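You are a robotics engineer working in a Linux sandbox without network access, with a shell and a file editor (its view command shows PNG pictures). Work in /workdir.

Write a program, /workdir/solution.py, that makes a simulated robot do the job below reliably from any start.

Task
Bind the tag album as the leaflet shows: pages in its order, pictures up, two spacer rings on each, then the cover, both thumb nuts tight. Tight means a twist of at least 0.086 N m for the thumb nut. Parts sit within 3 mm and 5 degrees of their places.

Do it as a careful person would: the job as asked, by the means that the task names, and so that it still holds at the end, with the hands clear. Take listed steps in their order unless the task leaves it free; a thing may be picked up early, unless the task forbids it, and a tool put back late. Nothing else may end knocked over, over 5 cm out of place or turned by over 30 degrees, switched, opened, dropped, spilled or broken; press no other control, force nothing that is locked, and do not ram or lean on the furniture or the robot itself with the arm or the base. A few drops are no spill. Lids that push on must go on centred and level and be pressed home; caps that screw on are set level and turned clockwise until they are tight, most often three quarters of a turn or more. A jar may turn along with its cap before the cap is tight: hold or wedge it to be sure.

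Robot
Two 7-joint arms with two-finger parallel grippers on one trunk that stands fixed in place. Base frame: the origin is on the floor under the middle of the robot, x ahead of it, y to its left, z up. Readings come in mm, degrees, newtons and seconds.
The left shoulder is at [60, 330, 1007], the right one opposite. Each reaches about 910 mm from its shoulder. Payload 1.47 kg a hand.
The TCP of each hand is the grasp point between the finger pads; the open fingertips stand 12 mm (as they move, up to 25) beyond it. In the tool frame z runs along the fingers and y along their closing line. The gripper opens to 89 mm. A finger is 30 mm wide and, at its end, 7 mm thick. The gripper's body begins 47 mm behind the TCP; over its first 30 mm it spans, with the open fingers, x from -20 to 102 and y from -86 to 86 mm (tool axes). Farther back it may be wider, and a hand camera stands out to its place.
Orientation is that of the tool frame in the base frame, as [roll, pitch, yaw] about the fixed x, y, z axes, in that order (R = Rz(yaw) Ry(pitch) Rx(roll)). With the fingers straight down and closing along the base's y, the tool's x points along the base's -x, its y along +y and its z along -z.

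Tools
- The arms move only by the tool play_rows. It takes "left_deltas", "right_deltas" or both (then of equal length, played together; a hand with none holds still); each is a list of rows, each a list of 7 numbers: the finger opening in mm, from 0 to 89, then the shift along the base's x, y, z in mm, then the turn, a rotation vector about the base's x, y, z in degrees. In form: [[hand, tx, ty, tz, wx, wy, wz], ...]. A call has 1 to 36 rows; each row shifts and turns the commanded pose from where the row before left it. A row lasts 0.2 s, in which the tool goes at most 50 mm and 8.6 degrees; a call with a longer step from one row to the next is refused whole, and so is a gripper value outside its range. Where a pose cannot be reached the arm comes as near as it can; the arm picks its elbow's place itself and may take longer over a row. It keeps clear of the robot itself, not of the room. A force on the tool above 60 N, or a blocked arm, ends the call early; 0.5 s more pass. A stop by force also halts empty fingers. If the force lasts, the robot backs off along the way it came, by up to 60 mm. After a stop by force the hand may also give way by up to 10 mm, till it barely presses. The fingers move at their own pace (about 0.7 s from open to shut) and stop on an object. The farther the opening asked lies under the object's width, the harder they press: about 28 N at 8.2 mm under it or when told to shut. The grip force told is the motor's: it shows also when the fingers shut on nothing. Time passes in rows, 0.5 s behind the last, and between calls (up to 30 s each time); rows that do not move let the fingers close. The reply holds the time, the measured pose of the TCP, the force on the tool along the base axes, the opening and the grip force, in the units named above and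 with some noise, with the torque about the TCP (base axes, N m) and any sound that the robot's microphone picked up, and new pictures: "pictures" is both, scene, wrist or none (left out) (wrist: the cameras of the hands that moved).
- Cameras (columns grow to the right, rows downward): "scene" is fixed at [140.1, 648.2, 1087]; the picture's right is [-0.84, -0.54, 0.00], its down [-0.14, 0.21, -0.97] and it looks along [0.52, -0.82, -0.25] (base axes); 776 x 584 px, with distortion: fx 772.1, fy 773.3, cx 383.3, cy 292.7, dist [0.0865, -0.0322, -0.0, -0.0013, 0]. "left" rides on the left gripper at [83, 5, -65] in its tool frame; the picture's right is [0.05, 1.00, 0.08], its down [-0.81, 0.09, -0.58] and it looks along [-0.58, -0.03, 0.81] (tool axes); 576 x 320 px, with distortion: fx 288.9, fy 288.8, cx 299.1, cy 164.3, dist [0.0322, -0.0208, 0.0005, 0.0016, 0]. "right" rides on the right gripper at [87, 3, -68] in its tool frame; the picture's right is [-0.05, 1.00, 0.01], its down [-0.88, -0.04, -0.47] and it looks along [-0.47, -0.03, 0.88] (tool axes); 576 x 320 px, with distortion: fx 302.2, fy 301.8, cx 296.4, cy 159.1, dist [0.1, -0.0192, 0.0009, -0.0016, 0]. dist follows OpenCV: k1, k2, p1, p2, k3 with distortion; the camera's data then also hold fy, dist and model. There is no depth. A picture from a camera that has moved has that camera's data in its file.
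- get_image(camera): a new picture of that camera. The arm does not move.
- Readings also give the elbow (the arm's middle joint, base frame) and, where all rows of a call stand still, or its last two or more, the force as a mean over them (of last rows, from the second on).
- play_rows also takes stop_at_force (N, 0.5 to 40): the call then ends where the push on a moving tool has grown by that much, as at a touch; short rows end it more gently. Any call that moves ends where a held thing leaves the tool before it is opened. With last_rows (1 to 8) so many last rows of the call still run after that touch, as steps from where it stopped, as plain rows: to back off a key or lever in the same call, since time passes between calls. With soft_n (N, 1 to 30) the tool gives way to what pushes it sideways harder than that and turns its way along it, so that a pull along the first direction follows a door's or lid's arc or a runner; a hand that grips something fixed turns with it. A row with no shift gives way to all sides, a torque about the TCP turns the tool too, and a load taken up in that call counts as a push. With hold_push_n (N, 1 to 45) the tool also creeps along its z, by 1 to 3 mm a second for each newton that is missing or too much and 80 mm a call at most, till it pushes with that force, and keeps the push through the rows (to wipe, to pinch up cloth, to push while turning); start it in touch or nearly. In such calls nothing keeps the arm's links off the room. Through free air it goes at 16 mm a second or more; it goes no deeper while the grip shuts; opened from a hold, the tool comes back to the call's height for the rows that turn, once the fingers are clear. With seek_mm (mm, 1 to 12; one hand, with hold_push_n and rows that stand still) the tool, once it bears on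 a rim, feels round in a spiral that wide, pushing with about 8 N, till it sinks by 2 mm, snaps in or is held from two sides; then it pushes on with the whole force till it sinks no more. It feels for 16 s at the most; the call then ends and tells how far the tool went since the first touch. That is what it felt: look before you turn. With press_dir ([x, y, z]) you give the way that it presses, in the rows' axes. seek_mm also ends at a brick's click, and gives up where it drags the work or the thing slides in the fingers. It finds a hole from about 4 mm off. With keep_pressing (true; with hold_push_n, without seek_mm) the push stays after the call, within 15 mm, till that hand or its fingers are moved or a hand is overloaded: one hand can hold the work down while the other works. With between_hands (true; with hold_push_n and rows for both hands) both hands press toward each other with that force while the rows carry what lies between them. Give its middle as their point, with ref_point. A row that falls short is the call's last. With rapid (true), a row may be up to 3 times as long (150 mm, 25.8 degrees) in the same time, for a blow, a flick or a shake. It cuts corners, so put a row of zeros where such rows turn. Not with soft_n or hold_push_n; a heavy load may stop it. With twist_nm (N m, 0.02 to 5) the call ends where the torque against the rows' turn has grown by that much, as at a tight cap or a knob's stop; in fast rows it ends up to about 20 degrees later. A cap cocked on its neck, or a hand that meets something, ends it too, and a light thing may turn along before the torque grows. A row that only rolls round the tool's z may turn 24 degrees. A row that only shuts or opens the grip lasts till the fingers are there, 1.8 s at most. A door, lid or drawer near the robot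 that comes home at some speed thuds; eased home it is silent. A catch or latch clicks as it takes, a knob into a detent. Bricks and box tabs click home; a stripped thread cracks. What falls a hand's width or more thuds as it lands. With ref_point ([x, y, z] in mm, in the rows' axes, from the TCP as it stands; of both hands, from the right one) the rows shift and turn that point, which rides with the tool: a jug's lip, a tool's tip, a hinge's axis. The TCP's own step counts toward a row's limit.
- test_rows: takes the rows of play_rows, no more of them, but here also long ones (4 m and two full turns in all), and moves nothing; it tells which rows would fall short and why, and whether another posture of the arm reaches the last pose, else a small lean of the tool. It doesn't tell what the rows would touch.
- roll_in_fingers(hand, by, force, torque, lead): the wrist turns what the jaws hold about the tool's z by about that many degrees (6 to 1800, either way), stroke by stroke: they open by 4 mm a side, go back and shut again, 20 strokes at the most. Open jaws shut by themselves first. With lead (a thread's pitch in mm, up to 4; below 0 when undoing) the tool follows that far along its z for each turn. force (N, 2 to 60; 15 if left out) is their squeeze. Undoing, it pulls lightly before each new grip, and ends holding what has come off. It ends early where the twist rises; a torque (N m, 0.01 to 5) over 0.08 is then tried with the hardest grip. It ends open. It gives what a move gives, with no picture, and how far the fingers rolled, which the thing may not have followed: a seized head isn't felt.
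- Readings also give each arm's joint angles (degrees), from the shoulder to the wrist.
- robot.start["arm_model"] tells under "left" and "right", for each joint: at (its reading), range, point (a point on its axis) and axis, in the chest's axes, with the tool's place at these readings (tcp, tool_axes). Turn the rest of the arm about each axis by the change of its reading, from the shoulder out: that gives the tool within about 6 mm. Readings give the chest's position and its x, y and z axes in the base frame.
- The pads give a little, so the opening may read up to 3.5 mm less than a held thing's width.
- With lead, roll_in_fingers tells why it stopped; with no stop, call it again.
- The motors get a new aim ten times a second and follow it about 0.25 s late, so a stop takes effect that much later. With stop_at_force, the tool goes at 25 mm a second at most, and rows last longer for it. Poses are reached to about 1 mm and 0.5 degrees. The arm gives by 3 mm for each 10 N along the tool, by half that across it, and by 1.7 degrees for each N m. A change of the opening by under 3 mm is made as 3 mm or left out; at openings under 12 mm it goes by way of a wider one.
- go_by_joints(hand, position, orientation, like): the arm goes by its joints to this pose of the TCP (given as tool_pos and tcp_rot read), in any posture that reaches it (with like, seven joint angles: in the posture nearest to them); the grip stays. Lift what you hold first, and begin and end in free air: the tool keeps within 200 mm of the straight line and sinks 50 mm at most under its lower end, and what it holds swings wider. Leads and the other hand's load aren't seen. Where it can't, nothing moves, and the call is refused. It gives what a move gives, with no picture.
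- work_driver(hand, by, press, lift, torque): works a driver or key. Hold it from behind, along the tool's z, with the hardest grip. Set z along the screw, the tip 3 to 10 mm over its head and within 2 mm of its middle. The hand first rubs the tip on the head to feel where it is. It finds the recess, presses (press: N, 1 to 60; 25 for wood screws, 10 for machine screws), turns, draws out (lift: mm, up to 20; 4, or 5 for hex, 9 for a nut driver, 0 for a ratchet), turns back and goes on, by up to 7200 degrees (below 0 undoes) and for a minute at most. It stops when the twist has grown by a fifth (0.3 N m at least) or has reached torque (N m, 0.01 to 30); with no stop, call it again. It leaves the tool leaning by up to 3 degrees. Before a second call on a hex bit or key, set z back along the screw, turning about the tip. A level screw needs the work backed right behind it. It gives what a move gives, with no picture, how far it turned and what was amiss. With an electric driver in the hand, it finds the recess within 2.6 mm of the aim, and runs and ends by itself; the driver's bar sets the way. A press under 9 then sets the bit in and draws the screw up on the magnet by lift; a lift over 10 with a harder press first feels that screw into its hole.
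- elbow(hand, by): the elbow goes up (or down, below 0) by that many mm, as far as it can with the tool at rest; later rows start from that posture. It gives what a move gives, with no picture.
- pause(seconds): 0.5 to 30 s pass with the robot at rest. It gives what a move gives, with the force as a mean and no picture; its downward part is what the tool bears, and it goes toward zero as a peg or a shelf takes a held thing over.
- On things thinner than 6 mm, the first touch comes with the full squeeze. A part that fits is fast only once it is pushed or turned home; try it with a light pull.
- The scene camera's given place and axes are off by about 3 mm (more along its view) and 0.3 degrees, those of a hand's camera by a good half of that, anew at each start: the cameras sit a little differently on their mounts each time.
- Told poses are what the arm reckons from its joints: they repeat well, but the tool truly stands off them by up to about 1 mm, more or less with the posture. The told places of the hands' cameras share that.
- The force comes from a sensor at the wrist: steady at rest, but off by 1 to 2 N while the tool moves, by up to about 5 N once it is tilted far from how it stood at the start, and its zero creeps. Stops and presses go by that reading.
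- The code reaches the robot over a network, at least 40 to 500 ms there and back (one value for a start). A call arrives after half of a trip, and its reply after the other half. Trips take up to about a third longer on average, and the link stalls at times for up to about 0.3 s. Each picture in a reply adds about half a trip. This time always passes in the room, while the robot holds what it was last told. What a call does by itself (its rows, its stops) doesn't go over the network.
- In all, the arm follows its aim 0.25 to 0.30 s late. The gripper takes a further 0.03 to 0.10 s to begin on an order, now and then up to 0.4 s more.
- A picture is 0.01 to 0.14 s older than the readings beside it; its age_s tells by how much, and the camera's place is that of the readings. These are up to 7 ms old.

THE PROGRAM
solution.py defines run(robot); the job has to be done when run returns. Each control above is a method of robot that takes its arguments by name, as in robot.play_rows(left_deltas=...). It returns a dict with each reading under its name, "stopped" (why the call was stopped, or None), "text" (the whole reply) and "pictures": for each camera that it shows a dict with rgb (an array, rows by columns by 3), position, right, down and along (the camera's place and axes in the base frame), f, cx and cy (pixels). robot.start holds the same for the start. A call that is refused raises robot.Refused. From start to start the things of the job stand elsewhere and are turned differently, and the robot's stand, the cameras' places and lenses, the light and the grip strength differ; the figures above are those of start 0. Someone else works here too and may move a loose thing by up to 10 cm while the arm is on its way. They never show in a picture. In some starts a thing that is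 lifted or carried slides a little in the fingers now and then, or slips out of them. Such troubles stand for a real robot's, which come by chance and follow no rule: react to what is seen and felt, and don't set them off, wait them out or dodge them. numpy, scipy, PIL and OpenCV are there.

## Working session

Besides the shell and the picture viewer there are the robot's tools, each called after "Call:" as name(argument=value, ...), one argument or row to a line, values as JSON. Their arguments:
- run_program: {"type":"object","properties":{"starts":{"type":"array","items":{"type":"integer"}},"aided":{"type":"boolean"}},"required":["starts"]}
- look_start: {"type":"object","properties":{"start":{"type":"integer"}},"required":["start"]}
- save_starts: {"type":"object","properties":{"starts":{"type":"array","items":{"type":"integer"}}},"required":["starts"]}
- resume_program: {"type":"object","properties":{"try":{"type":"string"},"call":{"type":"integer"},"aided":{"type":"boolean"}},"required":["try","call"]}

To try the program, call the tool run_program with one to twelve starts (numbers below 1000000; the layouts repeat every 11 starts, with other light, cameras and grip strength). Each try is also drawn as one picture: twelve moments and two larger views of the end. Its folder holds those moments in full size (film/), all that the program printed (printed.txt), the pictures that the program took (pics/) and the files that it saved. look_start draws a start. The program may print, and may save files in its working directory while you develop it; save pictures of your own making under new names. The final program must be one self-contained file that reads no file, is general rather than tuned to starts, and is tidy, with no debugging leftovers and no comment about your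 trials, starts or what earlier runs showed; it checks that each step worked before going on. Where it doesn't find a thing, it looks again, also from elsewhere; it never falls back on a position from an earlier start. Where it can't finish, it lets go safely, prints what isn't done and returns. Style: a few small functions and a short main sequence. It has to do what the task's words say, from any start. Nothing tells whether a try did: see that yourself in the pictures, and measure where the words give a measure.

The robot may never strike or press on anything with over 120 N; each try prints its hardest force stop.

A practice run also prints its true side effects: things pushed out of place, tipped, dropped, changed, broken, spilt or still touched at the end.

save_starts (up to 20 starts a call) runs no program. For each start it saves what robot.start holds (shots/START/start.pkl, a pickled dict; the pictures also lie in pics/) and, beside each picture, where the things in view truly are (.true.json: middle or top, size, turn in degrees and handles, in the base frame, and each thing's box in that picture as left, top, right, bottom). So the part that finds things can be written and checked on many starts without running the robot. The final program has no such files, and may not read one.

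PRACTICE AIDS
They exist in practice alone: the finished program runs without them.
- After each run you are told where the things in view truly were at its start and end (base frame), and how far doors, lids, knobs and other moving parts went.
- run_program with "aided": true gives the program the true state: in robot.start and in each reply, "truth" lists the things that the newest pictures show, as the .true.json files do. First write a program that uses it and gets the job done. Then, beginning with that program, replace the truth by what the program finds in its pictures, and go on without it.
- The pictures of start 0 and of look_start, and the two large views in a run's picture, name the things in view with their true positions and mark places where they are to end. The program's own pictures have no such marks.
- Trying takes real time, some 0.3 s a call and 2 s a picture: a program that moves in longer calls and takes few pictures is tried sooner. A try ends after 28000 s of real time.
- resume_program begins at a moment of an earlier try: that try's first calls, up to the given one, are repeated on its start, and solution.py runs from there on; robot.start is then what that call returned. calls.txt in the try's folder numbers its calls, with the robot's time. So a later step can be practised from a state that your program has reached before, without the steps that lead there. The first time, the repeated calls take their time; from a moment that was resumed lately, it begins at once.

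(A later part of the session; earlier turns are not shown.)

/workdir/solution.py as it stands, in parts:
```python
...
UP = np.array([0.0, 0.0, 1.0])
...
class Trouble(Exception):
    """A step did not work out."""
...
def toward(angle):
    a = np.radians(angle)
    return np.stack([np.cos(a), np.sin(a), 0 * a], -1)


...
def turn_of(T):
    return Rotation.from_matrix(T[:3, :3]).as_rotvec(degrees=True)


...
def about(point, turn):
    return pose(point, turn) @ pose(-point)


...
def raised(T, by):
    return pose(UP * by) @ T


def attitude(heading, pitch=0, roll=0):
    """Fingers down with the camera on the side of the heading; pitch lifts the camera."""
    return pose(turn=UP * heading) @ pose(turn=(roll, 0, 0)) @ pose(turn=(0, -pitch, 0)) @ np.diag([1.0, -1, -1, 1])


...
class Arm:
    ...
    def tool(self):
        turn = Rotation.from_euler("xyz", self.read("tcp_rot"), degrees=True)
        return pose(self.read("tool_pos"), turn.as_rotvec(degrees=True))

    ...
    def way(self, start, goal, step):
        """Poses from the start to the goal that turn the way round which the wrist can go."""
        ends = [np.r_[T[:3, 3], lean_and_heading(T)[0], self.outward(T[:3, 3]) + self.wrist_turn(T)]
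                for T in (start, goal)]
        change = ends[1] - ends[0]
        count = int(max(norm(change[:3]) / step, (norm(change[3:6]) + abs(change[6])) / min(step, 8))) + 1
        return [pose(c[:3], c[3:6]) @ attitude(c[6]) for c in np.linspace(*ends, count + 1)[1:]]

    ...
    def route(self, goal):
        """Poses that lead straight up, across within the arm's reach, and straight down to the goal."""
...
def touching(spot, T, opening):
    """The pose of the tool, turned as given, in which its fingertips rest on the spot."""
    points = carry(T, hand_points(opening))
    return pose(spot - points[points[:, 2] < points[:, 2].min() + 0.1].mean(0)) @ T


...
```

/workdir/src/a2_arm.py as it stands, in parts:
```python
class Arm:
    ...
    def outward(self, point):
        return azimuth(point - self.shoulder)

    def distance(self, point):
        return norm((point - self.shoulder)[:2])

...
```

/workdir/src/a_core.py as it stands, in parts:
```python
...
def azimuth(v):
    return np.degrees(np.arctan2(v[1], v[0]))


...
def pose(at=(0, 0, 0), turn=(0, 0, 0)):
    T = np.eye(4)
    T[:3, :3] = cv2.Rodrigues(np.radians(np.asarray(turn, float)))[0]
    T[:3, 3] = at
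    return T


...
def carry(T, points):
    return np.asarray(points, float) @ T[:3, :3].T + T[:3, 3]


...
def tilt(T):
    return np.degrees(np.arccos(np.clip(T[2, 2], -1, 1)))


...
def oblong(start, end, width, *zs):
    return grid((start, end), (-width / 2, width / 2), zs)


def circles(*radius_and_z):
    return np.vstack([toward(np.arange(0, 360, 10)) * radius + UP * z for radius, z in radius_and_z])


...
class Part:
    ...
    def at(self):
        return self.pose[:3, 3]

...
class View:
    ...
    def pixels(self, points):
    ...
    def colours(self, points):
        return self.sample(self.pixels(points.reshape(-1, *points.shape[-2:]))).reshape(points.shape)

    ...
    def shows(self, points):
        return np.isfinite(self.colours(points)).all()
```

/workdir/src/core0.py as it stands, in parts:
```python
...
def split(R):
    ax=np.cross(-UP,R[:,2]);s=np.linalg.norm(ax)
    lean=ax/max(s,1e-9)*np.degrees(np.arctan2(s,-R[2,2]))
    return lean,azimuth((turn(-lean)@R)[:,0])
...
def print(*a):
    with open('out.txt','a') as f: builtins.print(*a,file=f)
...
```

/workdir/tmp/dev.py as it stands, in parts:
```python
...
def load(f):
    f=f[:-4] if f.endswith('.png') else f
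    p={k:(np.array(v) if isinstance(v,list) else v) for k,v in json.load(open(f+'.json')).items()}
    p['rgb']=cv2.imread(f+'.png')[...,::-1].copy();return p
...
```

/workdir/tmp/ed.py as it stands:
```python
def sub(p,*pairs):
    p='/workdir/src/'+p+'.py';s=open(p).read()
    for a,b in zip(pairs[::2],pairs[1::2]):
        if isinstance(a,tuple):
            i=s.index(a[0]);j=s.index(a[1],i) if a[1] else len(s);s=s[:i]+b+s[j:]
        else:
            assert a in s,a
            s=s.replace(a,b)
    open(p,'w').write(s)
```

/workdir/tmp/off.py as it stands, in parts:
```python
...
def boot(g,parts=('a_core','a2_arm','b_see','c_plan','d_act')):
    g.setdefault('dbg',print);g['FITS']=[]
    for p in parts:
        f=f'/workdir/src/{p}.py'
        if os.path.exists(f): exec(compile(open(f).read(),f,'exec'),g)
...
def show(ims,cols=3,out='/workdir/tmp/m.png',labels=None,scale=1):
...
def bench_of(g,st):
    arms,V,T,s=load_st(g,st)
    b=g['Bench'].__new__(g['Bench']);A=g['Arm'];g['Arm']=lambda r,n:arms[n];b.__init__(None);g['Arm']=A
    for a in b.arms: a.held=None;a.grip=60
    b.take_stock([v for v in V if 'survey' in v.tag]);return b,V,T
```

```bash
cd /workdir; cat tmp/off.py; cat tmp/t22.py; ls runs | tr '\n' ' '
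```

```text
"""offline loader: exec the source parts, rebuild the Views of a run"""
import glob,pickle,json,os,sys,time
import numpy as np, cv2
np.set_printoptions(precision=2,suppress=True,linewidth=220)
def boot(g,parts=('a_core','a2_arm','b_see','c_plan','d_act')):
    g.setdefault('dbg',print);g['FITS']=[]
    for p in parts:
        f=f'/workdir/src/{p}.py'
        if os.path.exists(f): exec(compile(open(f).read(),f,'exec'),g)
def load_run(g,run,mount=False):
    run=run if run.startswith('/') else f'/workdir/runs/{run}'
    D=pickle.load(open(f'{run}/views.pkl','rb'))
    class FA(g['Arm']):
        tool=None;width=None
        def __init__(s,n): s.name=n;s.side=1 if n=='left' else -1;s.mount_error=np.eye(4);s.shoulder=np.array([60,330*s.side,1007.])
    arms={n:FA(n) for n in('left','right')}
    files={n:sorted(glob.glob(f'{run}/pics/*_{n}.png'),key=lambda f:int(os.path.basename(f).split('_')[0])) for n in arms}
    V=[]
    for i,d in enumerate(D):
        a=arms[d['arm']];a.tool=d['tool'];a.width=d['width']
        p=dict(d['picture']);f=files[a.name][p.get('index',0)];p['rgb']=cv2.imread(f)[...,::-1].copy()
        if mount: a.mount_error=d['mount_error']
        v=g['View'](a,p);v.tag=d['tag'];v.id=i;v.truth=d['truth'];v.call=d['call'];v.file=f;v.width=d['width'];V.append(v)
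        a.mount=np.linalg.inv(a.tool)@v.told
    return arms,V
def truth(st):
    out={}
    for f in glob.glob(f'/workdir/shots/{st}/pics/*.true.json'):
        for t in json.load(open(f))['things']: out[(t['name'],tuple(np.round(t['centre'])))]=t
    return list(out.values())
def show(ims,cols=3,out='/workdir/tmp/m.png',labels=None,scale=1):
    L=[]
    for k,im in enumerate(ims):
        im=np.nan_to_num(np.asarray(im,'f4'))
        if im.ndim==2: im=np.dstack([im]*3)
        im=np.clip(im,0,255).astype('u1')[...,::-1].copy()
        if scale!=1: im=cv2.resize(im,None,fx=scale,fy=scale,interpolation=cv2.INTER_CUBIC if scale>1 else cv2.INTER_AREA)
        if labels is not None: cv2.putText(im,str(labels[k]),(2,11),0,.4,(0,255,0))
        L.append(im)
    h=max(i.shape[0] for i in L)+2;w=max(i.shape[1] for i in L)+2
    L=[np.pad(i,((0,h-i.shape[0]),(0,w-i.shape[1]),(0,0))) for i in L]
    while len(L)%cols: L.append(L[0]*0)
    cv2.imwrite(out,np.vstack([np.hstack(L[i:i+cols]) for i in range(0,len(L),cols)]))
def load_st(g,st):
    run=f'010_start{st}' if st<11 else f'012_start{st}'
    arms,V=load_run(g,run);CAL=pickle.load(open('/workdir/tmp/cal.pkl','rb'))
    for a in arms.values(): a.mount_error=CAL[run,a.name]
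    T=truth(st%11);s=np.mean([t['size'][0]/(155 if 'page' in t['name'] else 159) for t in T if t['name']!='spacer ring'])
    return arms,V,T,s
def overlay(g,v,look,T,s,half=60,zoom=3,at=None,gain=1):
    c=v.pixels(T[:3,3] if at is None else at);im=cv2.getRectSubPix(v.picture['rgb'],(2*half+1,2*half+1),tuple(map(float,np.round(c))))
    im=cv2.resize(np.clip(im*(gain or 235/max(np.percentile(im,99),1)*1.),0,255).astype('u1'),None,fx=zoom,fy=zoom,interpolation=cv2.INTER_CUBIC)
    for b,_ in look:
        for p in v.pixels(g['carry'](T,g['outline'](v,T,b*s)[0])):
            q=np.round((p-np.round(c)+half+.5)*zoom-.5).astype(int)
            if 0<=q[0]<im.shape[1] and 0<=q[1]<im.shape[0]: im[q[1],q[0]]=(0,255,0)
    return im
def bench_of(g,st):
    arms,V,T,s=load_st(g,st)
    b=g['Bench'].__new__(g['Bench']);A=g['Arm'];g['Arm']=lambda r,n:arms[n];b.__init__(None);g['Arm']=A
    for a in b.arms: a.held=None;a.grip=60
    b.take_stock([v for v in V if 'survey' in v.tag]);return b,V,T
import sys;sys.path.insert(0,'tmp')
from off import *
import warnings;warnings.simplefilter('ignore')
boot(globals())
for st in range(11,22):
    dbg=lambda *a:0
    b,V,T=bench_of(globals(),st);print('L',st%11,len(b.rings),len(b.nuts));dbg=lambda *a:print(*a[1:])
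    for n in LEAFLET+['front cover']:
        try: plan_binding(b,b.cards[n],pose())
        except OutOfReach: pass
002_start0 003_start0 003_start3 004_start0 005_start0 006_start0 007_start0 008_start0 009_start0 010_start0 010_start1 010_start10 010_start2 010_start3 010_start4 010_start5 010_start6 010_start7 010_start8 010_start9 011_start3 012_start11 012_start12 012_start13 012_start14 012_start15 012_start16 012_start17 012_start18 012_start19 012_start20 012_start21 013_start1 013_start6 014_start1 014_start2 014_start5 014_start6 015_start6 
```

```bash
cd /workdir; cat > tmp/t23.py <<'E'
import sys;sys.path.insert(0,'tmp')
from off import *
import warnings;warnings.simplefilter('ignore')
boot(globals())
ims=[];L=[]
for st in range(11,22):
    dbg=lambda *a:0
    b,V,T=bench_of(globals(),st)
    c=b.cards['back cover'];vs=[v for v in b.views if v.shows(carry(c.pose,oblong(-105,105,90,0)))] or b.views
    v=min(vs,key=lambda v:norm(v.eye-c.at))
    p=v.pixels(c.at);im=cv2.getRectSubPix(v.picture['rgb'],(280,130),tuple(map(float,p)))
    ims.append(im*(235/np.percentile(im,98)));L.append(f'L{st%11} h{c.at[2]-b.table:.1f} t{tilt(c.pose):.1f} {c.at[:2].round()} {azimuth(c.pose[:3,0]):.0f}')
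r=b.rings[0];v=min([v for v in b.views if v.shows(r.at+circles((60,0)))],key=lambda v:norm(v.eye-r.at));im=cv2.getRectSubPix(v.picture['rgb'],(280,130),tuple(map(float,v.pixels(r.at))));ims.append(im);L.append('')
show(ims,3,labels=L,scale=2)
E
python tmp/t23.py
```

```text
(no output)
```

View /workdir/tmp/m.png

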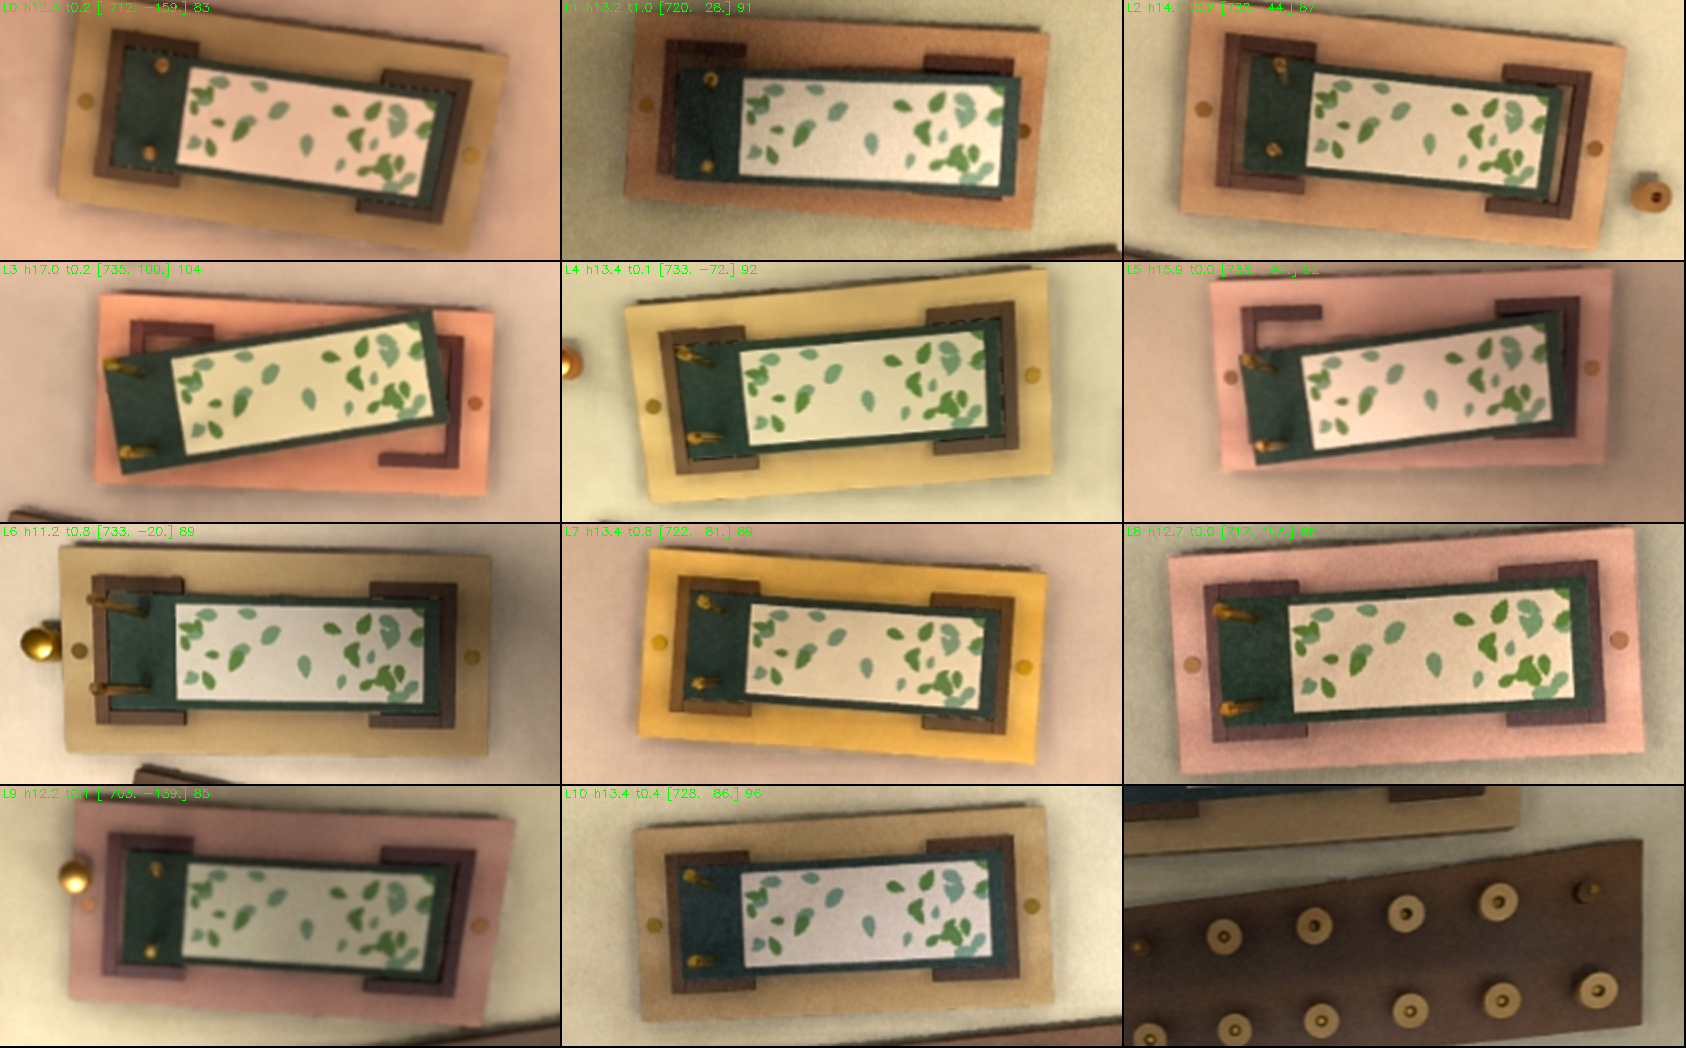

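```bash
cd /workdir; for r in 014_start6 014_start1; do grep -E "hold_album|tighten/park" runs/$r/out.txt | sed -E 's/ rt [0-9.]+//; s/bind.tighten.//' | cut -c1-150; done; grep -E "refit front" runs/014_start6/out.txt | tail -4; grep -A26 -m1 "hold_album t" runs/014_start6/out.txt | tail -14| sed -E 's/ J .*//; s/bind.tighten//'
```

```text
  411 r hold_album t 782.9 p [728.4, -51.4, 834.4] F [0.4, -0.3, -1.2] 0.01 w 0.0 18.2 J [16, 47, 2, 77, 33, 42, 60] 
  412 r hold_album/feel t 785.1 p [729.4, -52.4, 827.8] F [0.4, -0.5, 0.2] 0.03 w 0.0 18.6 J [16, 48, 2, 77, 34, 41, 59] STOP row 9 (right hand): the 
  413 r hold_album t 786.8 p [730.2, -52.5, 826.6] F [-0.6, -1.3, 7.1] 0.02 w 0.0 18.5 J [16, 48, 3, 77, 34, 40, 59] 
  525 r park t 1090.1 p [518.2, -480.2, 999.5] F [0.8, -0.4, -0.9] -0.02 w 0.0 18.6 J [-6, -6, -13, 120, 2, 56, -20] 
  548 r hold_album t 1149.2 p [730.1, -52.6, 828.6] F [0.7, -0.4, -0.6] 0.03 w 0.0 18.9 J [15, 49, 3, 75, 32, 43, 59] 
  549 r hold_album/feel t 1150.6 p [730.3, -52.7, 828.2] F [0.5, -0.5, 0.1] 0.03 w 0.0 18.9 J [15, 49, 3, 75, 32, 43, 59] STOP row 4 (right hand): the
  550 r hold_album t 1152.2 p [731.4, -52.7, 827.7] F [-3.0, -1.8, 7.5] 0.04 w 0.0 18.2 J [15, 49, 3, 75, 32, 43, 59] 
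  646 r park t 1429.3 p [518.8, -479.5, 998.9] F [0.7, -0.3, -0.6] -0.02 w 0.0 17.9 J [-8, -6, -11, 120, 3, 56, -20] 
  427 r hold_album t 934.6 p [713.1, -3.7, 835.8] F [-0.1, -1.5, 0.2] 0.04 w 0.0 18.3 J [33, 50, -17, 74, 50, 48, 55] 
  428 r hold_album/feel t 937.1 p [714.2, -3.7, 828.0] F [-0.1, -1.4, 1.6] 0.05 w 0.0 17.8 J [32, 50, -16, 74, 50, 47, 55] STOP row 8 (right hand): th
  429 r hold_album t 938.9 p [715.0, -3.6, 827.3] F [-0.9, -2.3, 7.4] 0.08 w 0.0 17.9 J [32, 50, -16, 74, 51, 47, 54] 
  525 r park t 1234.0 p [518.0, -481.0, 999.8] F [-0.4, -0.6, -0.5] 0.03 w 0.0 17.3 J [17, -7, -35, 120, -1, 56, -18] 
  552 r hold_album t 1298.1 p [713.6, -3.8, 828.8] F [-0.6, -0.5, 2.4] 0.02 w 0.0 17.9 J [30, 50, -12, 74, 47, 46, 55] 
  553 r hold_album/feel t 1299.7 p [713.5, -4.9, 828.8] F [-0.8, -1.6, 1.7] 0.02 w 0.0 17.8 J [30, 50, -12, 75, 47, 45, 55] STOP row 4 (right hand): t
  554 r hold_album t 1301.4 p [714.6, -4.7, 828.3] F [-1.6, -2.6, 7.3] 0.04 w 0.0 18.1 J [30, 50, -12, 74, 47, 45, 55] 
  646 r park t 1583.7 p [518.3, -478.5, 1000.0] F [-0.5, -0.4, -0.7] 0.02 w 0.0 18.2 J [12, -6, -30, 120, 0, 56, -17] 
refit front cover 1.0 [-0.24  0.19 -0.31] [-0.03  0.23 -0.02] [128] [732.79 -18.02 801.2 ]
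refit front cover 0.98 [ 0.44  0.2  -0.02] [ 0.79  1.08 -0.3 ] [129, 130] [733.41 -17.53 795.28]
refit front cover 1.0 [-0.15 -1.25 -0.6 ] [-0.22 -1.16  0.28] [135, 136] [733.26 -18.78 794.67]
refit front cover 1.0 [ 1.6   0.28 -0.19] [-0.12  0.11  1.34] [143, 144] [734.86 -18.5  794.49]
  424 l  t 820.2 p [751.5, 44.0, 834.9] F [-0.4, 0.5, 0.0] 0.0 w 23.7 0.0
  425 l  t 821.5 p [751.2, 44.0, 835.6] F [-1.1, 0.9, -0.2] -0.01 w 16.8 23.1
  426 l  t 825.7 p [751.5, 44.5, 835.7] F [-0.3, 0.1, 0.0] 0.01 w 16.8 23.1
  427 l  t 826.7 p [751.4, 44.5, 835.9] F [-0.2, 0.1, -0.1] 0.02 w 23.7 0.1
  428 l  t 831.0 p [751.3, 44.3, 836.1] F [-0.4, 0.5, -0.2] -0.02 w 23.7 0.0
  429 l  t 832.3 p [751.0, 44.0, 834.9] F [0.2, -0.5, -0.4] -0.02 w 16.8 22.8
  430 l  t 836.5 p [751.5, 44.4, 835.0] F [-0.6, 0.6, -0.2] 0.02 w 16.8 22.8
  431 l  t 837.5 p [751.3, 44.3, 835.3] F [-0.2, 0.2, 0.0] 0.01 w 23.7 0.0
  432 l  t 841.7 p [751.0, 43.9, 834.6] F [-0.3, 0.2, -0.3] -0.01 w 23.7 0.0
  433 l  t 842.9 p [751.4, 44.1, 834.9] F [-0.1, 0.5, 0.0] 0.0 w 16.8 22.9
  434 l  t 847.1 p [751.4, 44.3, 835.0] F [-0.5, 0.3, 0.1] 0.05 w 16.8 23.0
  435 l  t 848.1 p [751.3, 44.3, 835.3] F [-0.3, 0.1, 0.2] 0.02 w 23.7 0.0
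  436 l  t 852.3 p [751.9, 43.9, 834.7] F [-0.4, 0.6, 0.1] -0.03 w 23.7 0.0
  437 l  t 853.5 p [751.5, 44.1, 834.8] F [-0.9, 1.3, 0.0] -0.01 w 16.8 22.4
```

```bash
cd /workdir/tmp; python - <<'E'
from ed import sub
sub('a2_arm',('    def move(self','    def unwind'),'''    def play(self, path, pictures="none", **options):
        """Plays a row for each opening and pose of the path; returns whether a stop has ended it."""
        rows = []
        for grip, T in path:
            rows.append(np.r_[grip, (T - self.aim)[:3, 3], turn_of(T @ inv(self.aim))].round(6).tolist())
            self.grip, self.aim = grip, T
        while rows:
            part, rows = rows[:36], rows[36:]
            self.reply = self.robot.play_rows(**{f"{self.name}_deltas": part}, **options,
                                              pictures="none" if rows else pictures)
            if self.reply["stopped"] or "out of reach" in self.reply["text"]:
                self.aim = self.tool
                if not (self.reply["stopped"] and options.keys() & {"stop_at_force", "twist_nm"}):
                    raise Trouble(f"the {self.name} arm was stopped on its way")
                return True
        if norm((self.aim - self.tool)[:3, 3]) > 4:
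            self.aim = self.tool
        return False

    def move(self, *goals, grip=None, step=35, rest=0, **options):
        grip, poses = self.grip if grip is None else float(np.clip(grip, 0, 89)), [self.aim]
        for goal in goals:
            poses += self.way(poses[-1], goal, step)
        return self.play([(grip, T) for T in poses[1:] + poses[-1:] * max(rest, not goals)], **options)

''')
E
cd ..; cat > tmp/exp.py <<'E'

def run(robot):
    def mk(n):
        a=Arm.__new__(Arm);a.robot,a.name,a.reply=robot,n,robot.start;a.side=1 if n=='left' else -1
        a.shoulder=np.array([60,330*a.side,1007.]);a.aim=a.tool;a.grip=a.width;a.held=None;a.clear_level=829;return a
    L,R=mk('left'),mk('right')
    def note(tag,r): dbg('N',tag,r['right_tool_pos'],r['right_wrist_force'],'L',r['left_tcp_rot'][2],r['left_wrist_torque'],r['left_wrist_force'],(r['stopped'] or '')[:110])
    away=-90.6
    T=touching(np.array([733,-54,800+8.]),pose(turn=30*toward(away+90-20))@attitude(away+25),0)
    R.move(*R.route(T),grip=0);note('above',R.reply)
    R.move(raised(R.aim,-6),step=2,rest=3);note('near',R.reply)
    p0=R.tool[:3,3]
    P=dict(hold_push_n=7,press_dir=[0,0,-1],keep_pressing=True)
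    R.move(rest=6,**P);note('press',R.reply)
    for i in range(2):
        R.move(pose((p0-R.tool[:3,3])*(1,1,0))@R.aim,rest=3,**P);note('corr',R.reply)
    T0=L.aim;at=T0[:3,3].copy();w=16.5
    def P_(a,z): return raised(about(at,-UP*a)@T0,-z)
    z=0
    def back(a):
        L.play([(w+7,L.aim)]+[(w+7,P_(b,z)) for b in np.linspace(a,0,6)[1:]]+[(w+7,P_(0,z)),(w-10,P_(0,z))],rapid=True)
    for k in range(34):
        s=L.play([(w-10,P_(a,z)) for a in (range(15,91,15) if k<20 else range(10,91,10))],rapid=True,twist_nm=.19 if k<16 else .07);note(k,L.reply)
        if s and k>22: break
        z=min(z+.25,6.5)
        back(-turn_of(L.aim@inv(T0))[2])
    back(-turn_of(L.aim@inv(T0))[2])
    for a in range(0,91,6):
        L.play([(w-10,P_(a,z))]);note('step',L.reply)
        r=robot.pause(seconds=1);note('pause',r)
        if r['left_wrist_torque'][2]>.2: break
    dbg(r['text'])
E
cat src/{a_core,a2_arm,b_see,c_plan,d_act}.py tmp/exp.py src/z_dev.py > solution.py
```

```text
(no output)
```

Call:
resume_program(
  try="014_start6",
  call=410,
  aided=true,
)

```text
start 6: the program ran to its end; ended at 959 s after 93 calls; force stops 0; side effects: album front is still touched; album nut is still touched; picture: runs/016_start6/film.png
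truly, at the start (base frame, mm): blue page middle [687.0, 297.0, 760.0], turned 42.0 degrees; spacer ring middle [614.0, -126.0, 762.0], turned 67.0 degrees; spacer ring middle [623.0, -87.0, 762.0], turned -95.0 degrees; orange page middle [680.0, -339.0, 760.0], turned 99.0 degrees; spacer ring middle [632.0, -47.0, 762.0], turned -99.0 degrees; spacer ring middle [641.0, -6.0, 762.0], turned 76.0 degrees; purple page middle [614.0, 337.0, 760.0], turned -128.0 degrees; spacer ring middle [563.0, -158.0, 762.0], turned -97.0 degrees; spacer ring middle [573.0, -117.0, 762.0], turned 93.0 degrees; yellow page middle [767.0, 252.0, 760.0], turned -122.0 degrees; spacer ring middle [582.0, -78.0, 762.0], turned 68.0 degrees; spacer ring middle [591.0, -37.0, 762.0], turned -120.0 degrees; red page middle [593.0, -311.0, 760.0], turned -92.0 degrees; spacer ring middle [600.0, 3.0, 762.0], turned 59.0 degrees; spacer ring middle [608.0, 43.0, 762.0], turned 82.0 degrees; front cover middle [756.0, -391.0, 759.0], turned -105.0 degrees
truly, at the end (base frame, mm): blue page middle [733.0, -18.0, 765.0], turned -90.0 degrees; orange page middle [733.0, -18.0, 771.0], turned -91.0 degrees; purple page middle [734.0, -17.0, 778.0], turned -91.0 degrees; yellow page middle [733.0, -17.0, 785.0], turned -91.0 degrees; red page middle [734.0, -17.0, 791.0], turned -91.0 degrees; front cover middle [734.0, -17.0, 797.0], turned -91.0 degrees; thumb nut middle [752.0, 45.0, 807.0], turned 44.0 degrees; thumb nut middle [737.0, 97.0, 752.0], turned -163.0 degrees; back cover middle [733.0, -18.0, 782.0], turned -91.0 degrees; peg board middle [607.0, -62.0, 754.0], turned -103.0 degrees; page rest middle [683.0, 290.0, 750.0], turned -120.0 degrees; leaflet middle [1032.0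, -26.0, 881.0], turned -106.0 degrees; page rest middle [681.0, -339.0, 750.0], turned -102.0 degrees
```

```bash
cd /workdir; grep -E "^N|real" runs/016_start6/out.txt | sed 's/stopped at //; s/(left hand): the torque//' | cut -c3-175
```

```text
above [728.3, -52.3, 835.9] [0.5, -0.4, -1.2] L 32.6 [-0.09, -0.06, -0.01] [-0.5, 0.0, 0.1] 
near [728.9, -52.0, 830.6] [0.4, -0.3, -0.9] L 32.6 [-0.09, -0.04, -0.01] [-0.6, 0.5, 0.2] 
press [730.4, -52.1, 826.9] [-0.4, -1.2, 6.9] L 32.6 [-0.09, -0.07, 0.0] [0.2, 0.4, -0.3] 
corr [730.0, -52.2, 826.9] [1.0, -0.2, 6.3] L 32.6 [-0.11, -0.06, -0.01] [-0.3, 0.6, 0.0] 
corr [729.3, -52.1, 826.7] [1.4, -0.8, 6.6] L 32.6 [-0.1, -0.04, -0.01] [-0.5, 0.6, -0.3] 
0 [728.9, -52.0, 826.7] [0.4, -1.3, 7.0] L -57.3 [-0.05, 0.0, 0.02] [-0.1, 0.8, -0.1] 
1 [728.8, -52.2, 826.7] [0.3, -1.2, 6.7] L -57.2 [-0.01, 0.0, 0.0] [0.1, 0.8, 2.0] 
2 [728.8, -52.0, 826.7] [2.1, -0.2, 6.2] L -57.3 [0.0, -0.07, 0.01] [-0.7, 0.6, 0.4] 
3 [728.5, -52.3, 826.9] [0.1, -1.4, 6.8] L -57.4 [-0.04, -0.01, 0.0] [-0.3, 0.7, 1.7] 
4 [728.8, -52.3, 826.8] [-0.2, -1.1, 7.4] L -57.2 [0.0, -0.01, 0.02] [-0.1, 0.1, 1.8] 
5 [728.8, -52.1, 826.8] [-0.2, -1.1, 7.3] L -57.1 [-0.07, 0.11, 0.02] [-2.1, 0.7, 0.7] 
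6 [728.8, -52.2, 826.8] [-0.2, -1.2, 7.3] L -57.5 [-0.07, -0.03, 0.02] [0.1, -0.4, 1.9] 
7 [728.9, -52.2, 826.8] [-0.2, -1.7, 7.3] L -57.5 [-0.06, -0.02, 0.02] [0.6, 0.6, 1.6] 
8 [728.9, -52.2, 826.8] [-0.1, -1.4, 7.2] L -57.4 [-0.06, -0.05, 0.01] [0.2, 0.7, 1.8] 
9 [728.8, -52.2, 826.8] [-0.2, -1.4, 7.5] L -57.5 [-0.03, 0.0, 0.01] [-0.3, 0.4, 1.7] 
10 [728.9, -52.2, 826.8] [-0.3, -1.2, 7.2] L -57.4 [-0.03, -0.14, 0.03] [-0.3, -0.3, 1.8] 
11 [728.9, -52.1, 827.2] [0.6, -0.9, 6.7] L -57.7 [-0.08, -0.04, 0.0] [-0.3, 0.9, 0.0] 
12 [729.0, -52.1, 827.1] [0.2, -1.3, 7.5] L -57.4 [-0.01, 0.03, 0.0] [-1.5, 1.3, -0.1] 
13 [728.9, -52.1, 827.1] [-0.2, -1.3, 7.8] L -57.6 [0.0, -0.05, 0.05] [0.1, 0.2, 1.8] 
14 [728.9, -52.1, 827.1] [0.2, -1.2, 7.2] L -57.5 [0.01, -0.08, 0.02] [-0.1, 0.6, 0.6] 
15 [729.0, -52.1, 827.1] [0.4, -1.0, 7.3] L -57.5 [-0.02, -0.02, 0.0] [0.0, 0.2, -0.3] 
16 [728.6, -51.7, 827.1] [0.6, -0.3, 6.8] L -57.1 [-0.05, -0.01, 0.01] [-1.4, -1.0, -0.2] 
17 [728.4, -51.6, 827.1] [0.3, -0.1, 7.0] L -57.5 [-0.1, -0.05, 0.04] [-0.3, -2.3, -0.2] 
18 [728.6, -51.7, 827.1] [0.9, -0.6, 6.5] L -57.7 [-0.03, 0.01, 0.0] [-0.6, -0.8, 2.8] 
19 [728.7, -51.6, 827.1] [0.4, -0.9, 6.7] L -57.4 [-0.04, -0.01, 0.03] [-1.1, -1.4, 3.1] 
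20 [728.6, -51.5, 827.0] [0.0, -0.9, 7.4] L -57.4 [-0.09, -0.04, 0.03] [1.0, -1.9, 1.4] 
21 [728.7, -51.6, 827.0] [0.0, -1.1, 7.5] L -57.3 [-0.12, -0.09, 0.01] [0.7, -1.6, -0.2] 
22 [728.6, -51.6, 827.1] [0.3, -0.9, 7.0] L -57.2 [-0.06, -0.04, 0.02] [-1.4, 0.2, 1.7] 
23 [728.6, -51.5, 827.1] [0.5, -0.9, 7.0] L -57.3 [-0.05, -0.03, 0.0] [-0.4, 0.0, 2.1] 
24 [728.6, -51.5, 827.1] [0.4, -1.2, 7.1] L -57.0 [-0.03, 0.01, 0.02] [-2.6, 1.5, 1.3] 
25 [728.5, -51.4, 827.3] [-0.2, -1.1, 7.5] L -57.5 [-0.09, -0.03, 0.05] [1.4, -1.4, 1.9] 
26 [728.5, -51.4, 827.6] [-0.2, -0.9, 7.8] L -57.4 [-0.06, -0.03, 0.07] [1.1, -1.6, 1.6] 
27 [729.1, -51.9, 827.7] [2.3, -0.4, 6.3] L -31.1 [-0.1, -0.04, -0.05] [-2.2, -1.9, 1.3] stopped in row 8  grew by the amount asked; the commanded pose is now the measured o
step [728.8, -51.5, 827.8] [0.8, -0.1, 7.1] L 33.1 [-0.14, -0.03, 0.0] [-0.8, -1.5, 0.1] 
pause [728.8, -51.3, 827.8] [1.0, -0.1, 7.0] L 33.1 [-0.13, -0.05, -0.02] [-1.3, -1.5, 0.0] 
step [728.6, -51.3, 827.7] [0.5, 0.0, 7.1] L 27.2 [-0.09, -0.11, 0.06] [0.0, -1.5, 0.0] 
pause [728.5, -51.3, 827.8] [0.5, -0.1, 7.1] L 27.2 [-0.09, -0.11, 0.04] [0.1, -0.5, 0.0] 
step [728.5, -51.2, 827.8] [0.0, -0.3, 7.5] L 21.4 [-0.12, -0.1, 0.11] [1.1, -0.8, -0.3] 
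pause [728.4, -51.2, 827.8] [-0.1, -0.2, 7.3] L 21.4 [-0.15, -0.08, 0.07] [0.4, -0.2, -0.3] 
step [728.3, -51.2, 827.8] [0.0, -0.4, 7.4] L 15.4 [-0.18, -0.18, 0.12] [-0.1, 0.3, -0.1] 
pause [728.3, -51.2, 827.8] [-0.2, -0.4, 7.5] L 15.4 [-0.16, -0.17, 0.09] [-0.2, -0.1, -0.1] 
step [728.3, -51.3, 827.7] [-0.2, -0.6, 7.5] L 9.4 [-0.2, -0.13, 0.14] [0.2, -0.8, -0.3] 
pause [728.3, -51.2, 827.8] [-0.3, -0.6, 7.6] L 9.4 [-0.21, -0.12, 0.12] [0.1, -0.8, -0.4] 
step [728.3, -51.3, 827.7] [-0.3, -0.3, 7.6] L 3.7 [-0.21, -0.08, 0.13] [1.5, -0.9, -0.4] 
pause [728.2, -51.2, 827.7] [-0.5, -0.4, 7.6] L 3.7 [-0.19, -0.09, 0.11] [1.4, -0.5, -0.5] 
step [728.2, -51.3, 827.8] [-0.6, -0.9, 7.5] L -2.8 [-0.16, -0.12, 0.03] [0.7, -0.7, -0.3] 
pause [728.3, -51.2, 827.7] [-0.3, -0.4, 7.5] L -2.8 [-0.12, -0.09, 0.04] [-0.2, -0.9, 0.1] 
step [728.3, -51.3, 827.8] [-0.3, -0.4, 7.7] L -8.7 [-0.08, -0.1, 0.08] [0.5, -0.4, -0.4] 
pause [728.3, -51.2, 827.8] [-0.4, -0.2, 7.5] L -8.7 [-0.11, -0.09, 0.05] [0.2, -0.2, -0.3] 
step [728.3, -51.3, 827.8] [-0.1, -0.4, 7.5] L -14.7 [-0.11, -0.12, 0.05] [0.5, -0.7, -0.5] 
pause [728.3, -51.2, 827.8] [-0.2, -0.3, 7.5] L -14.7 [-0.12, -0.14, 0.03] [0.1, -0.7, -0.6] 
step [728.3, -51.2, 827.8] [-0.2, -0.3, 7.6] L -20.7 [-0.12, -0.1, 0.04] [-0.1, -0.8, 0.0] 
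pause [728.3, -51.2, 827.8] [0.0, -0.3, 7.5] L -20.7 [-0.14, -0.11, 0.02] [-0.2, -0.6, -0.1] 
step [728.2, -51.2, 827.7] [-0.4, -0.5, 7.8] L -26.6 [-0.16, -0.13, 0.2] [0.4, -1.5, -0.5] 
pause [728.2, -51.2, 827.7] [-0.4, -0.2, 7.6] L -26.6 [-0.14, -0.11, 0.17] [-0.2, -1.0, -0.3] 
step [728.2, -51.3, 827.7] [-0.5, -0.5, 7.8] L -32.5 [-0.12, -0.03, 0.17] [0.2, -0.5, -0.3] 
pause [728.2, -51.3, 827.8] [-0.1, -0.4, 7.5] L -32.6 [-0.15, -0.03, 0.12] [0.1, -0.3, -0.2] 
step [728.2, -51.3, 827.8] [-0.8, -0.6, 7.9] L -38.5 [-0.06, -0.07, 0.2] [-0.4, -1.1, 0.2] 
pause [728.3, -51.3, 827.8] [-0.2, -0.4, 7.6] L -38.6 [-0.06, -0.07, 0.16] [-0.4, -1.2, 0.2] 
step [728.3, -51.3, 827.8] [-0.2, -0.3, 7.5] L -44.7 [-0.12, 0.0, 0.14] [-0.6, -1.1, -0.1] 
pause [728.4, -51.3, 827.8] [0.0, -0.2, 7.5] L -44.7 [-0.11, -0.03, 0.12] [-0.5, -0.8, -0.1] 
step [728.4, -51.3, 827.8] [0.5, -0.1, 7.3] L -50.8 [-0.08, -0.06, 0.1] [0.7, -1.7, -0.2] 
pause [728.4, -51.2, 827.8] [0.0, -0.3, 7.5] L -50.8 [-0.09, -0.06, 0.11] [0.7, -2.3, -0.4] 
step [728.4, -51.3, 827.8] [0.0, -0.3, 7.5] L -56.5 [-0.09, 0.01, 0.06] [-0.5, -0.6, -0.1] 
pause [728.5, -51.3, 827.8] [0.3, -0.3, 7.4] L -56.5 [-0.1, -0.01, 0.03] [-0.6, 0.0, -0.1] 
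al 2322.253632545471 cpu 1.59106234
```

```bash
cd /workdir; wc -l runs/016_start6/calls.txt; sed -n '1,2p' runs/016_start6/calls.txt | cut -c1-200; tail -42 runs/016_start6/calls.txt | head -10 | cut -c1-120; grep -B1 -A1 "^N 24" runs/016_start6/out.txt | cut -c1-100
cat > solution.py <<'E'
def run(robot):
    print(robot.start['left_tcp_rot'])
E
```

```text
503 runs/016_start6/calls.txt
1 3.2 s go_by_joints
2 6.3 s go_by_joints
462 897.6 s play_rows
463 900.2 s play_rows
464 902.6 s play_rows
465 905.2 s play_rows
466 907.6 s play_rows
467 910.2 s play_rows
468 912.7 s play_rows
469 915.3 s play_rows
470 917.8 s play_rows
471 920.4 s play_rows
  54 l play t 902.6 rt 27.9 p [751.0, 44.9, 831.4] F [-2.6, 1.5, 1.3] 0.02 w 16.8 19.8 J [9, 56, 18,
N 24 [728.6, -51.5, 827.1] [0.4, -1.2, 7.1] L -57.0 [-0.03, 0.01, 0.02] [-2.6, 1.5, 1.3] 
  55 l back/play t 905.2 rt 28.0 p [752.3, 44.3, 831.2] F [0.8, 1.6, 1.5] 0.04 w 16.8 19.9 J [34, 63
```

Call:
resume_program(
  try="014_start6",
  call=410,
  aided=true,
)

```text
start 6: the program ran to its end; ended at 778 s after 0 calls; force stops 0; side effects: album nut is still touched; picture: runs/017_start6/film.png
truly, at the start (base frame, mm): blue page middle [687.0, 297.0, 760.0], turned 42.0 degrees; spacer ring middle [614.0, -126.0, 762.0], turned 67.0 degrees; spacer ring middle [623.0, -87.0, 762.0], turned -95.0 degrees; orange page middle [680.0, -339.0, 760.0], turned 99.0 degrees; spacer ring middle [632.0, -47.0, 762.0], turned -99.0 degrees; spacer ring middle [641.0, -6.0, 762.0], turned 76.0 degrees; purple page middle [614.0, 337.0, 760.0], turned -128.0 degrees; spacer ring middle [563.0, -158.0, 762.0], turned -97.0 degrees; spacer ring middle [573.0, -117.0, 762.0], turned 93.0 degrees;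 yellow page middle [767.0, 252.0, 760.0], turned -122.0 degrees; spacer ring middle [582.0, -78.0, 762.0], turned 68.0 degrees; spacer ring middle [591.0, -37.0, 762.0], turned -120.0 degrees; red page middle [593.0, -311.0, 760.0], turned -92.0 degrees; spacer ring middle [600.0, 3.0, 762.0], turned 59.0 degrees; spacer ring middle [608.0, 43.0, 762.0], turned 82.0 degrees; front cover middle [756.0, -391.0, 759.0], turned -105.0 degrees
truly, at the end (base frame, mm): blue page middle [733.0, -18.0, 765.0], turned -90.0 degrees; orange page middle [733.0, -18.0, 771.0], turned -91.0 degrees; purple page middle [734.0, -17.0, 778.0], turned -91.0 degrees; yellow page middle [733.0, -17.0, 785.0], turned -91.0 degrees; red page middle [734.0, -17.0, 792.0], turned -91.0 degrees; front cover middle [734.0, -17.0, 797.0], turned -90.0 degrees; thumb nut middle [752.0, 45.0, 813.0], turned -22.0 degrees; thumb nut middle [737.0, 97.0, 752.0], turned -163.0 degrees; back cover middle [733.0, -18.0, 782.0], turned -91.0 degrees; peg board middle [607.0, -62.0, 754.0], turned -103.0 degrees; page rest middle [683.0, 290.0, 750.0], turned -120.0 degrees; leaflet middle [1032.0, -26.0, 881.0], turned -106.0 degrees; page rest middle [681.0, -339.0, 750.0], turned -102.0 degrees
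[-179.4, -19.5, 32.6]
```

```bash
cd /workdir; cat > tmp/t24.py <<'E'
import sys;sys.path.insert(0,'tmp')
from off import *
import warnings;warnings.simplefilter('ignore')
boot(globals())
ims=[];L=[]
for st,n in ((13,'yellow page'),(14,'front cover'),(16,'orange page'),(19,'front cover'),(21,'front cover'),(11,'front cover'),(14,'yellow page'),(13,'front cover')):
    dbg=lambda *a:0
    b,V,T=bench_of(globals(),st)
    c=b.cards[n];arm=min(b.arms,key=lambda a:a.distance(c.at))
    g=np.mgrid[90:-250:-1,170:-170:-1];P=c.at+np.dstack([g[0],g[1],0*g[0]])
    tot=0;W=1e-30
    for v in b.views:
        col=v.colours(P);w=np.isfinite(col[...,0])*(norm(P-v.eye,axis=2)/300)**-40;tot=tot+np.nan_to_num(col/v.white)*w[...,None];W=W+w
    im=np.clip(tot/W[...,None]*200,0,255).astype('u1')
    d=-toward(arm.outward(c.at))*60;cv2.arrowedLine(im,(170,90),(int(170-d[1]),int(90-d[0])),(0,255,0))
    ims.append(im);L.append(f'L{st%11} {c.at[:2].round()} d{arm.distance(c.at):.0f}')
show(ims,4,labels=L,scale=1.2)
E
python tmp/t24.py
```

```text
(no output)
```

View /workdir/tmp/m.png

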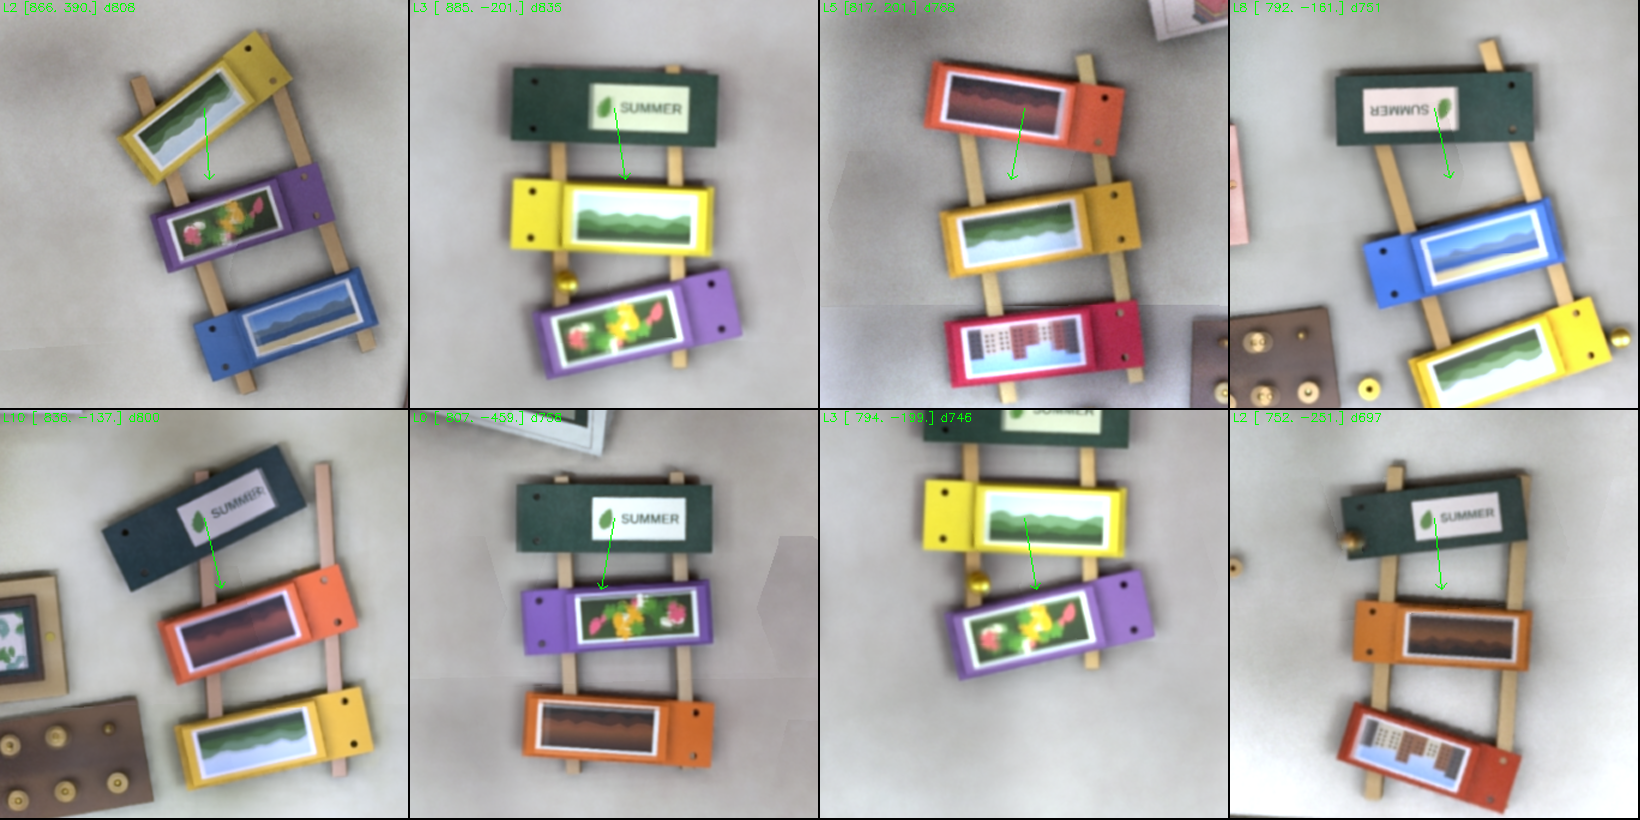

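```bash
cd /workdir; python - <<'E'
import pickle,glob,numpy as np,collections
D=collections.defaultdict(list)
for r in glob.glob('runs/01[2-4]*'):
    try: F=pickle.load(open(r+'/fits.pkl','rb'))
    except Exception: continue
    for n,s,T,m,ids in F: D[n.split()[-1],len(ids)==1].append(m)
for k,v in D.items(): print(k,len(v),np.sort(v)[:8].round(2),np.median(v).round(2))
E
grep -h "^refit nut" runs/012*/out.txt | awk '{print $3}' | sort -n | tr '\n' ' '; python tmp/t22.py | grep "^L" | tr '\n' ';'
```

```text
('nut', False) 32 [0.71 0.72 0.74 0.75 0.75 0.75 0.75 0.76] 0.8
('page', False) 112 [0.91 0.93 0.94 0.95 0.95 0.96 0.96 0.97] 1.0
('page', True) 51 [1. 1. 1. 1. 1. 1. 1. 1.] 1.0
('cover', False) 16 [0.52 0.93 0.93 0.98 0.99 1.   1.   1.  ] 1.0
('ring', False) 80 [0.41 0.71 0.76 0.76 0.8  0.81 0.83 0.83] 0.94
('ring', True) 47 [0.37 0.67 0.71 0.73 0.73 0.73 0.77 0.78] 0.91
('cover', True) 7 [1. 1. 1. 1. 1. 1. 1.] 1.0
('nut', True) 4 [0.82 0.9  0.92 1.  ] 0.91
L 0 10 2;L 1 10 4;L 2 10 3;L 3 10 2;L 4 10 2;L 5 10 3;L 6 10 2;L 7 10 4;L 8 10 2;L 9 10 2;L 10 10 2;
```

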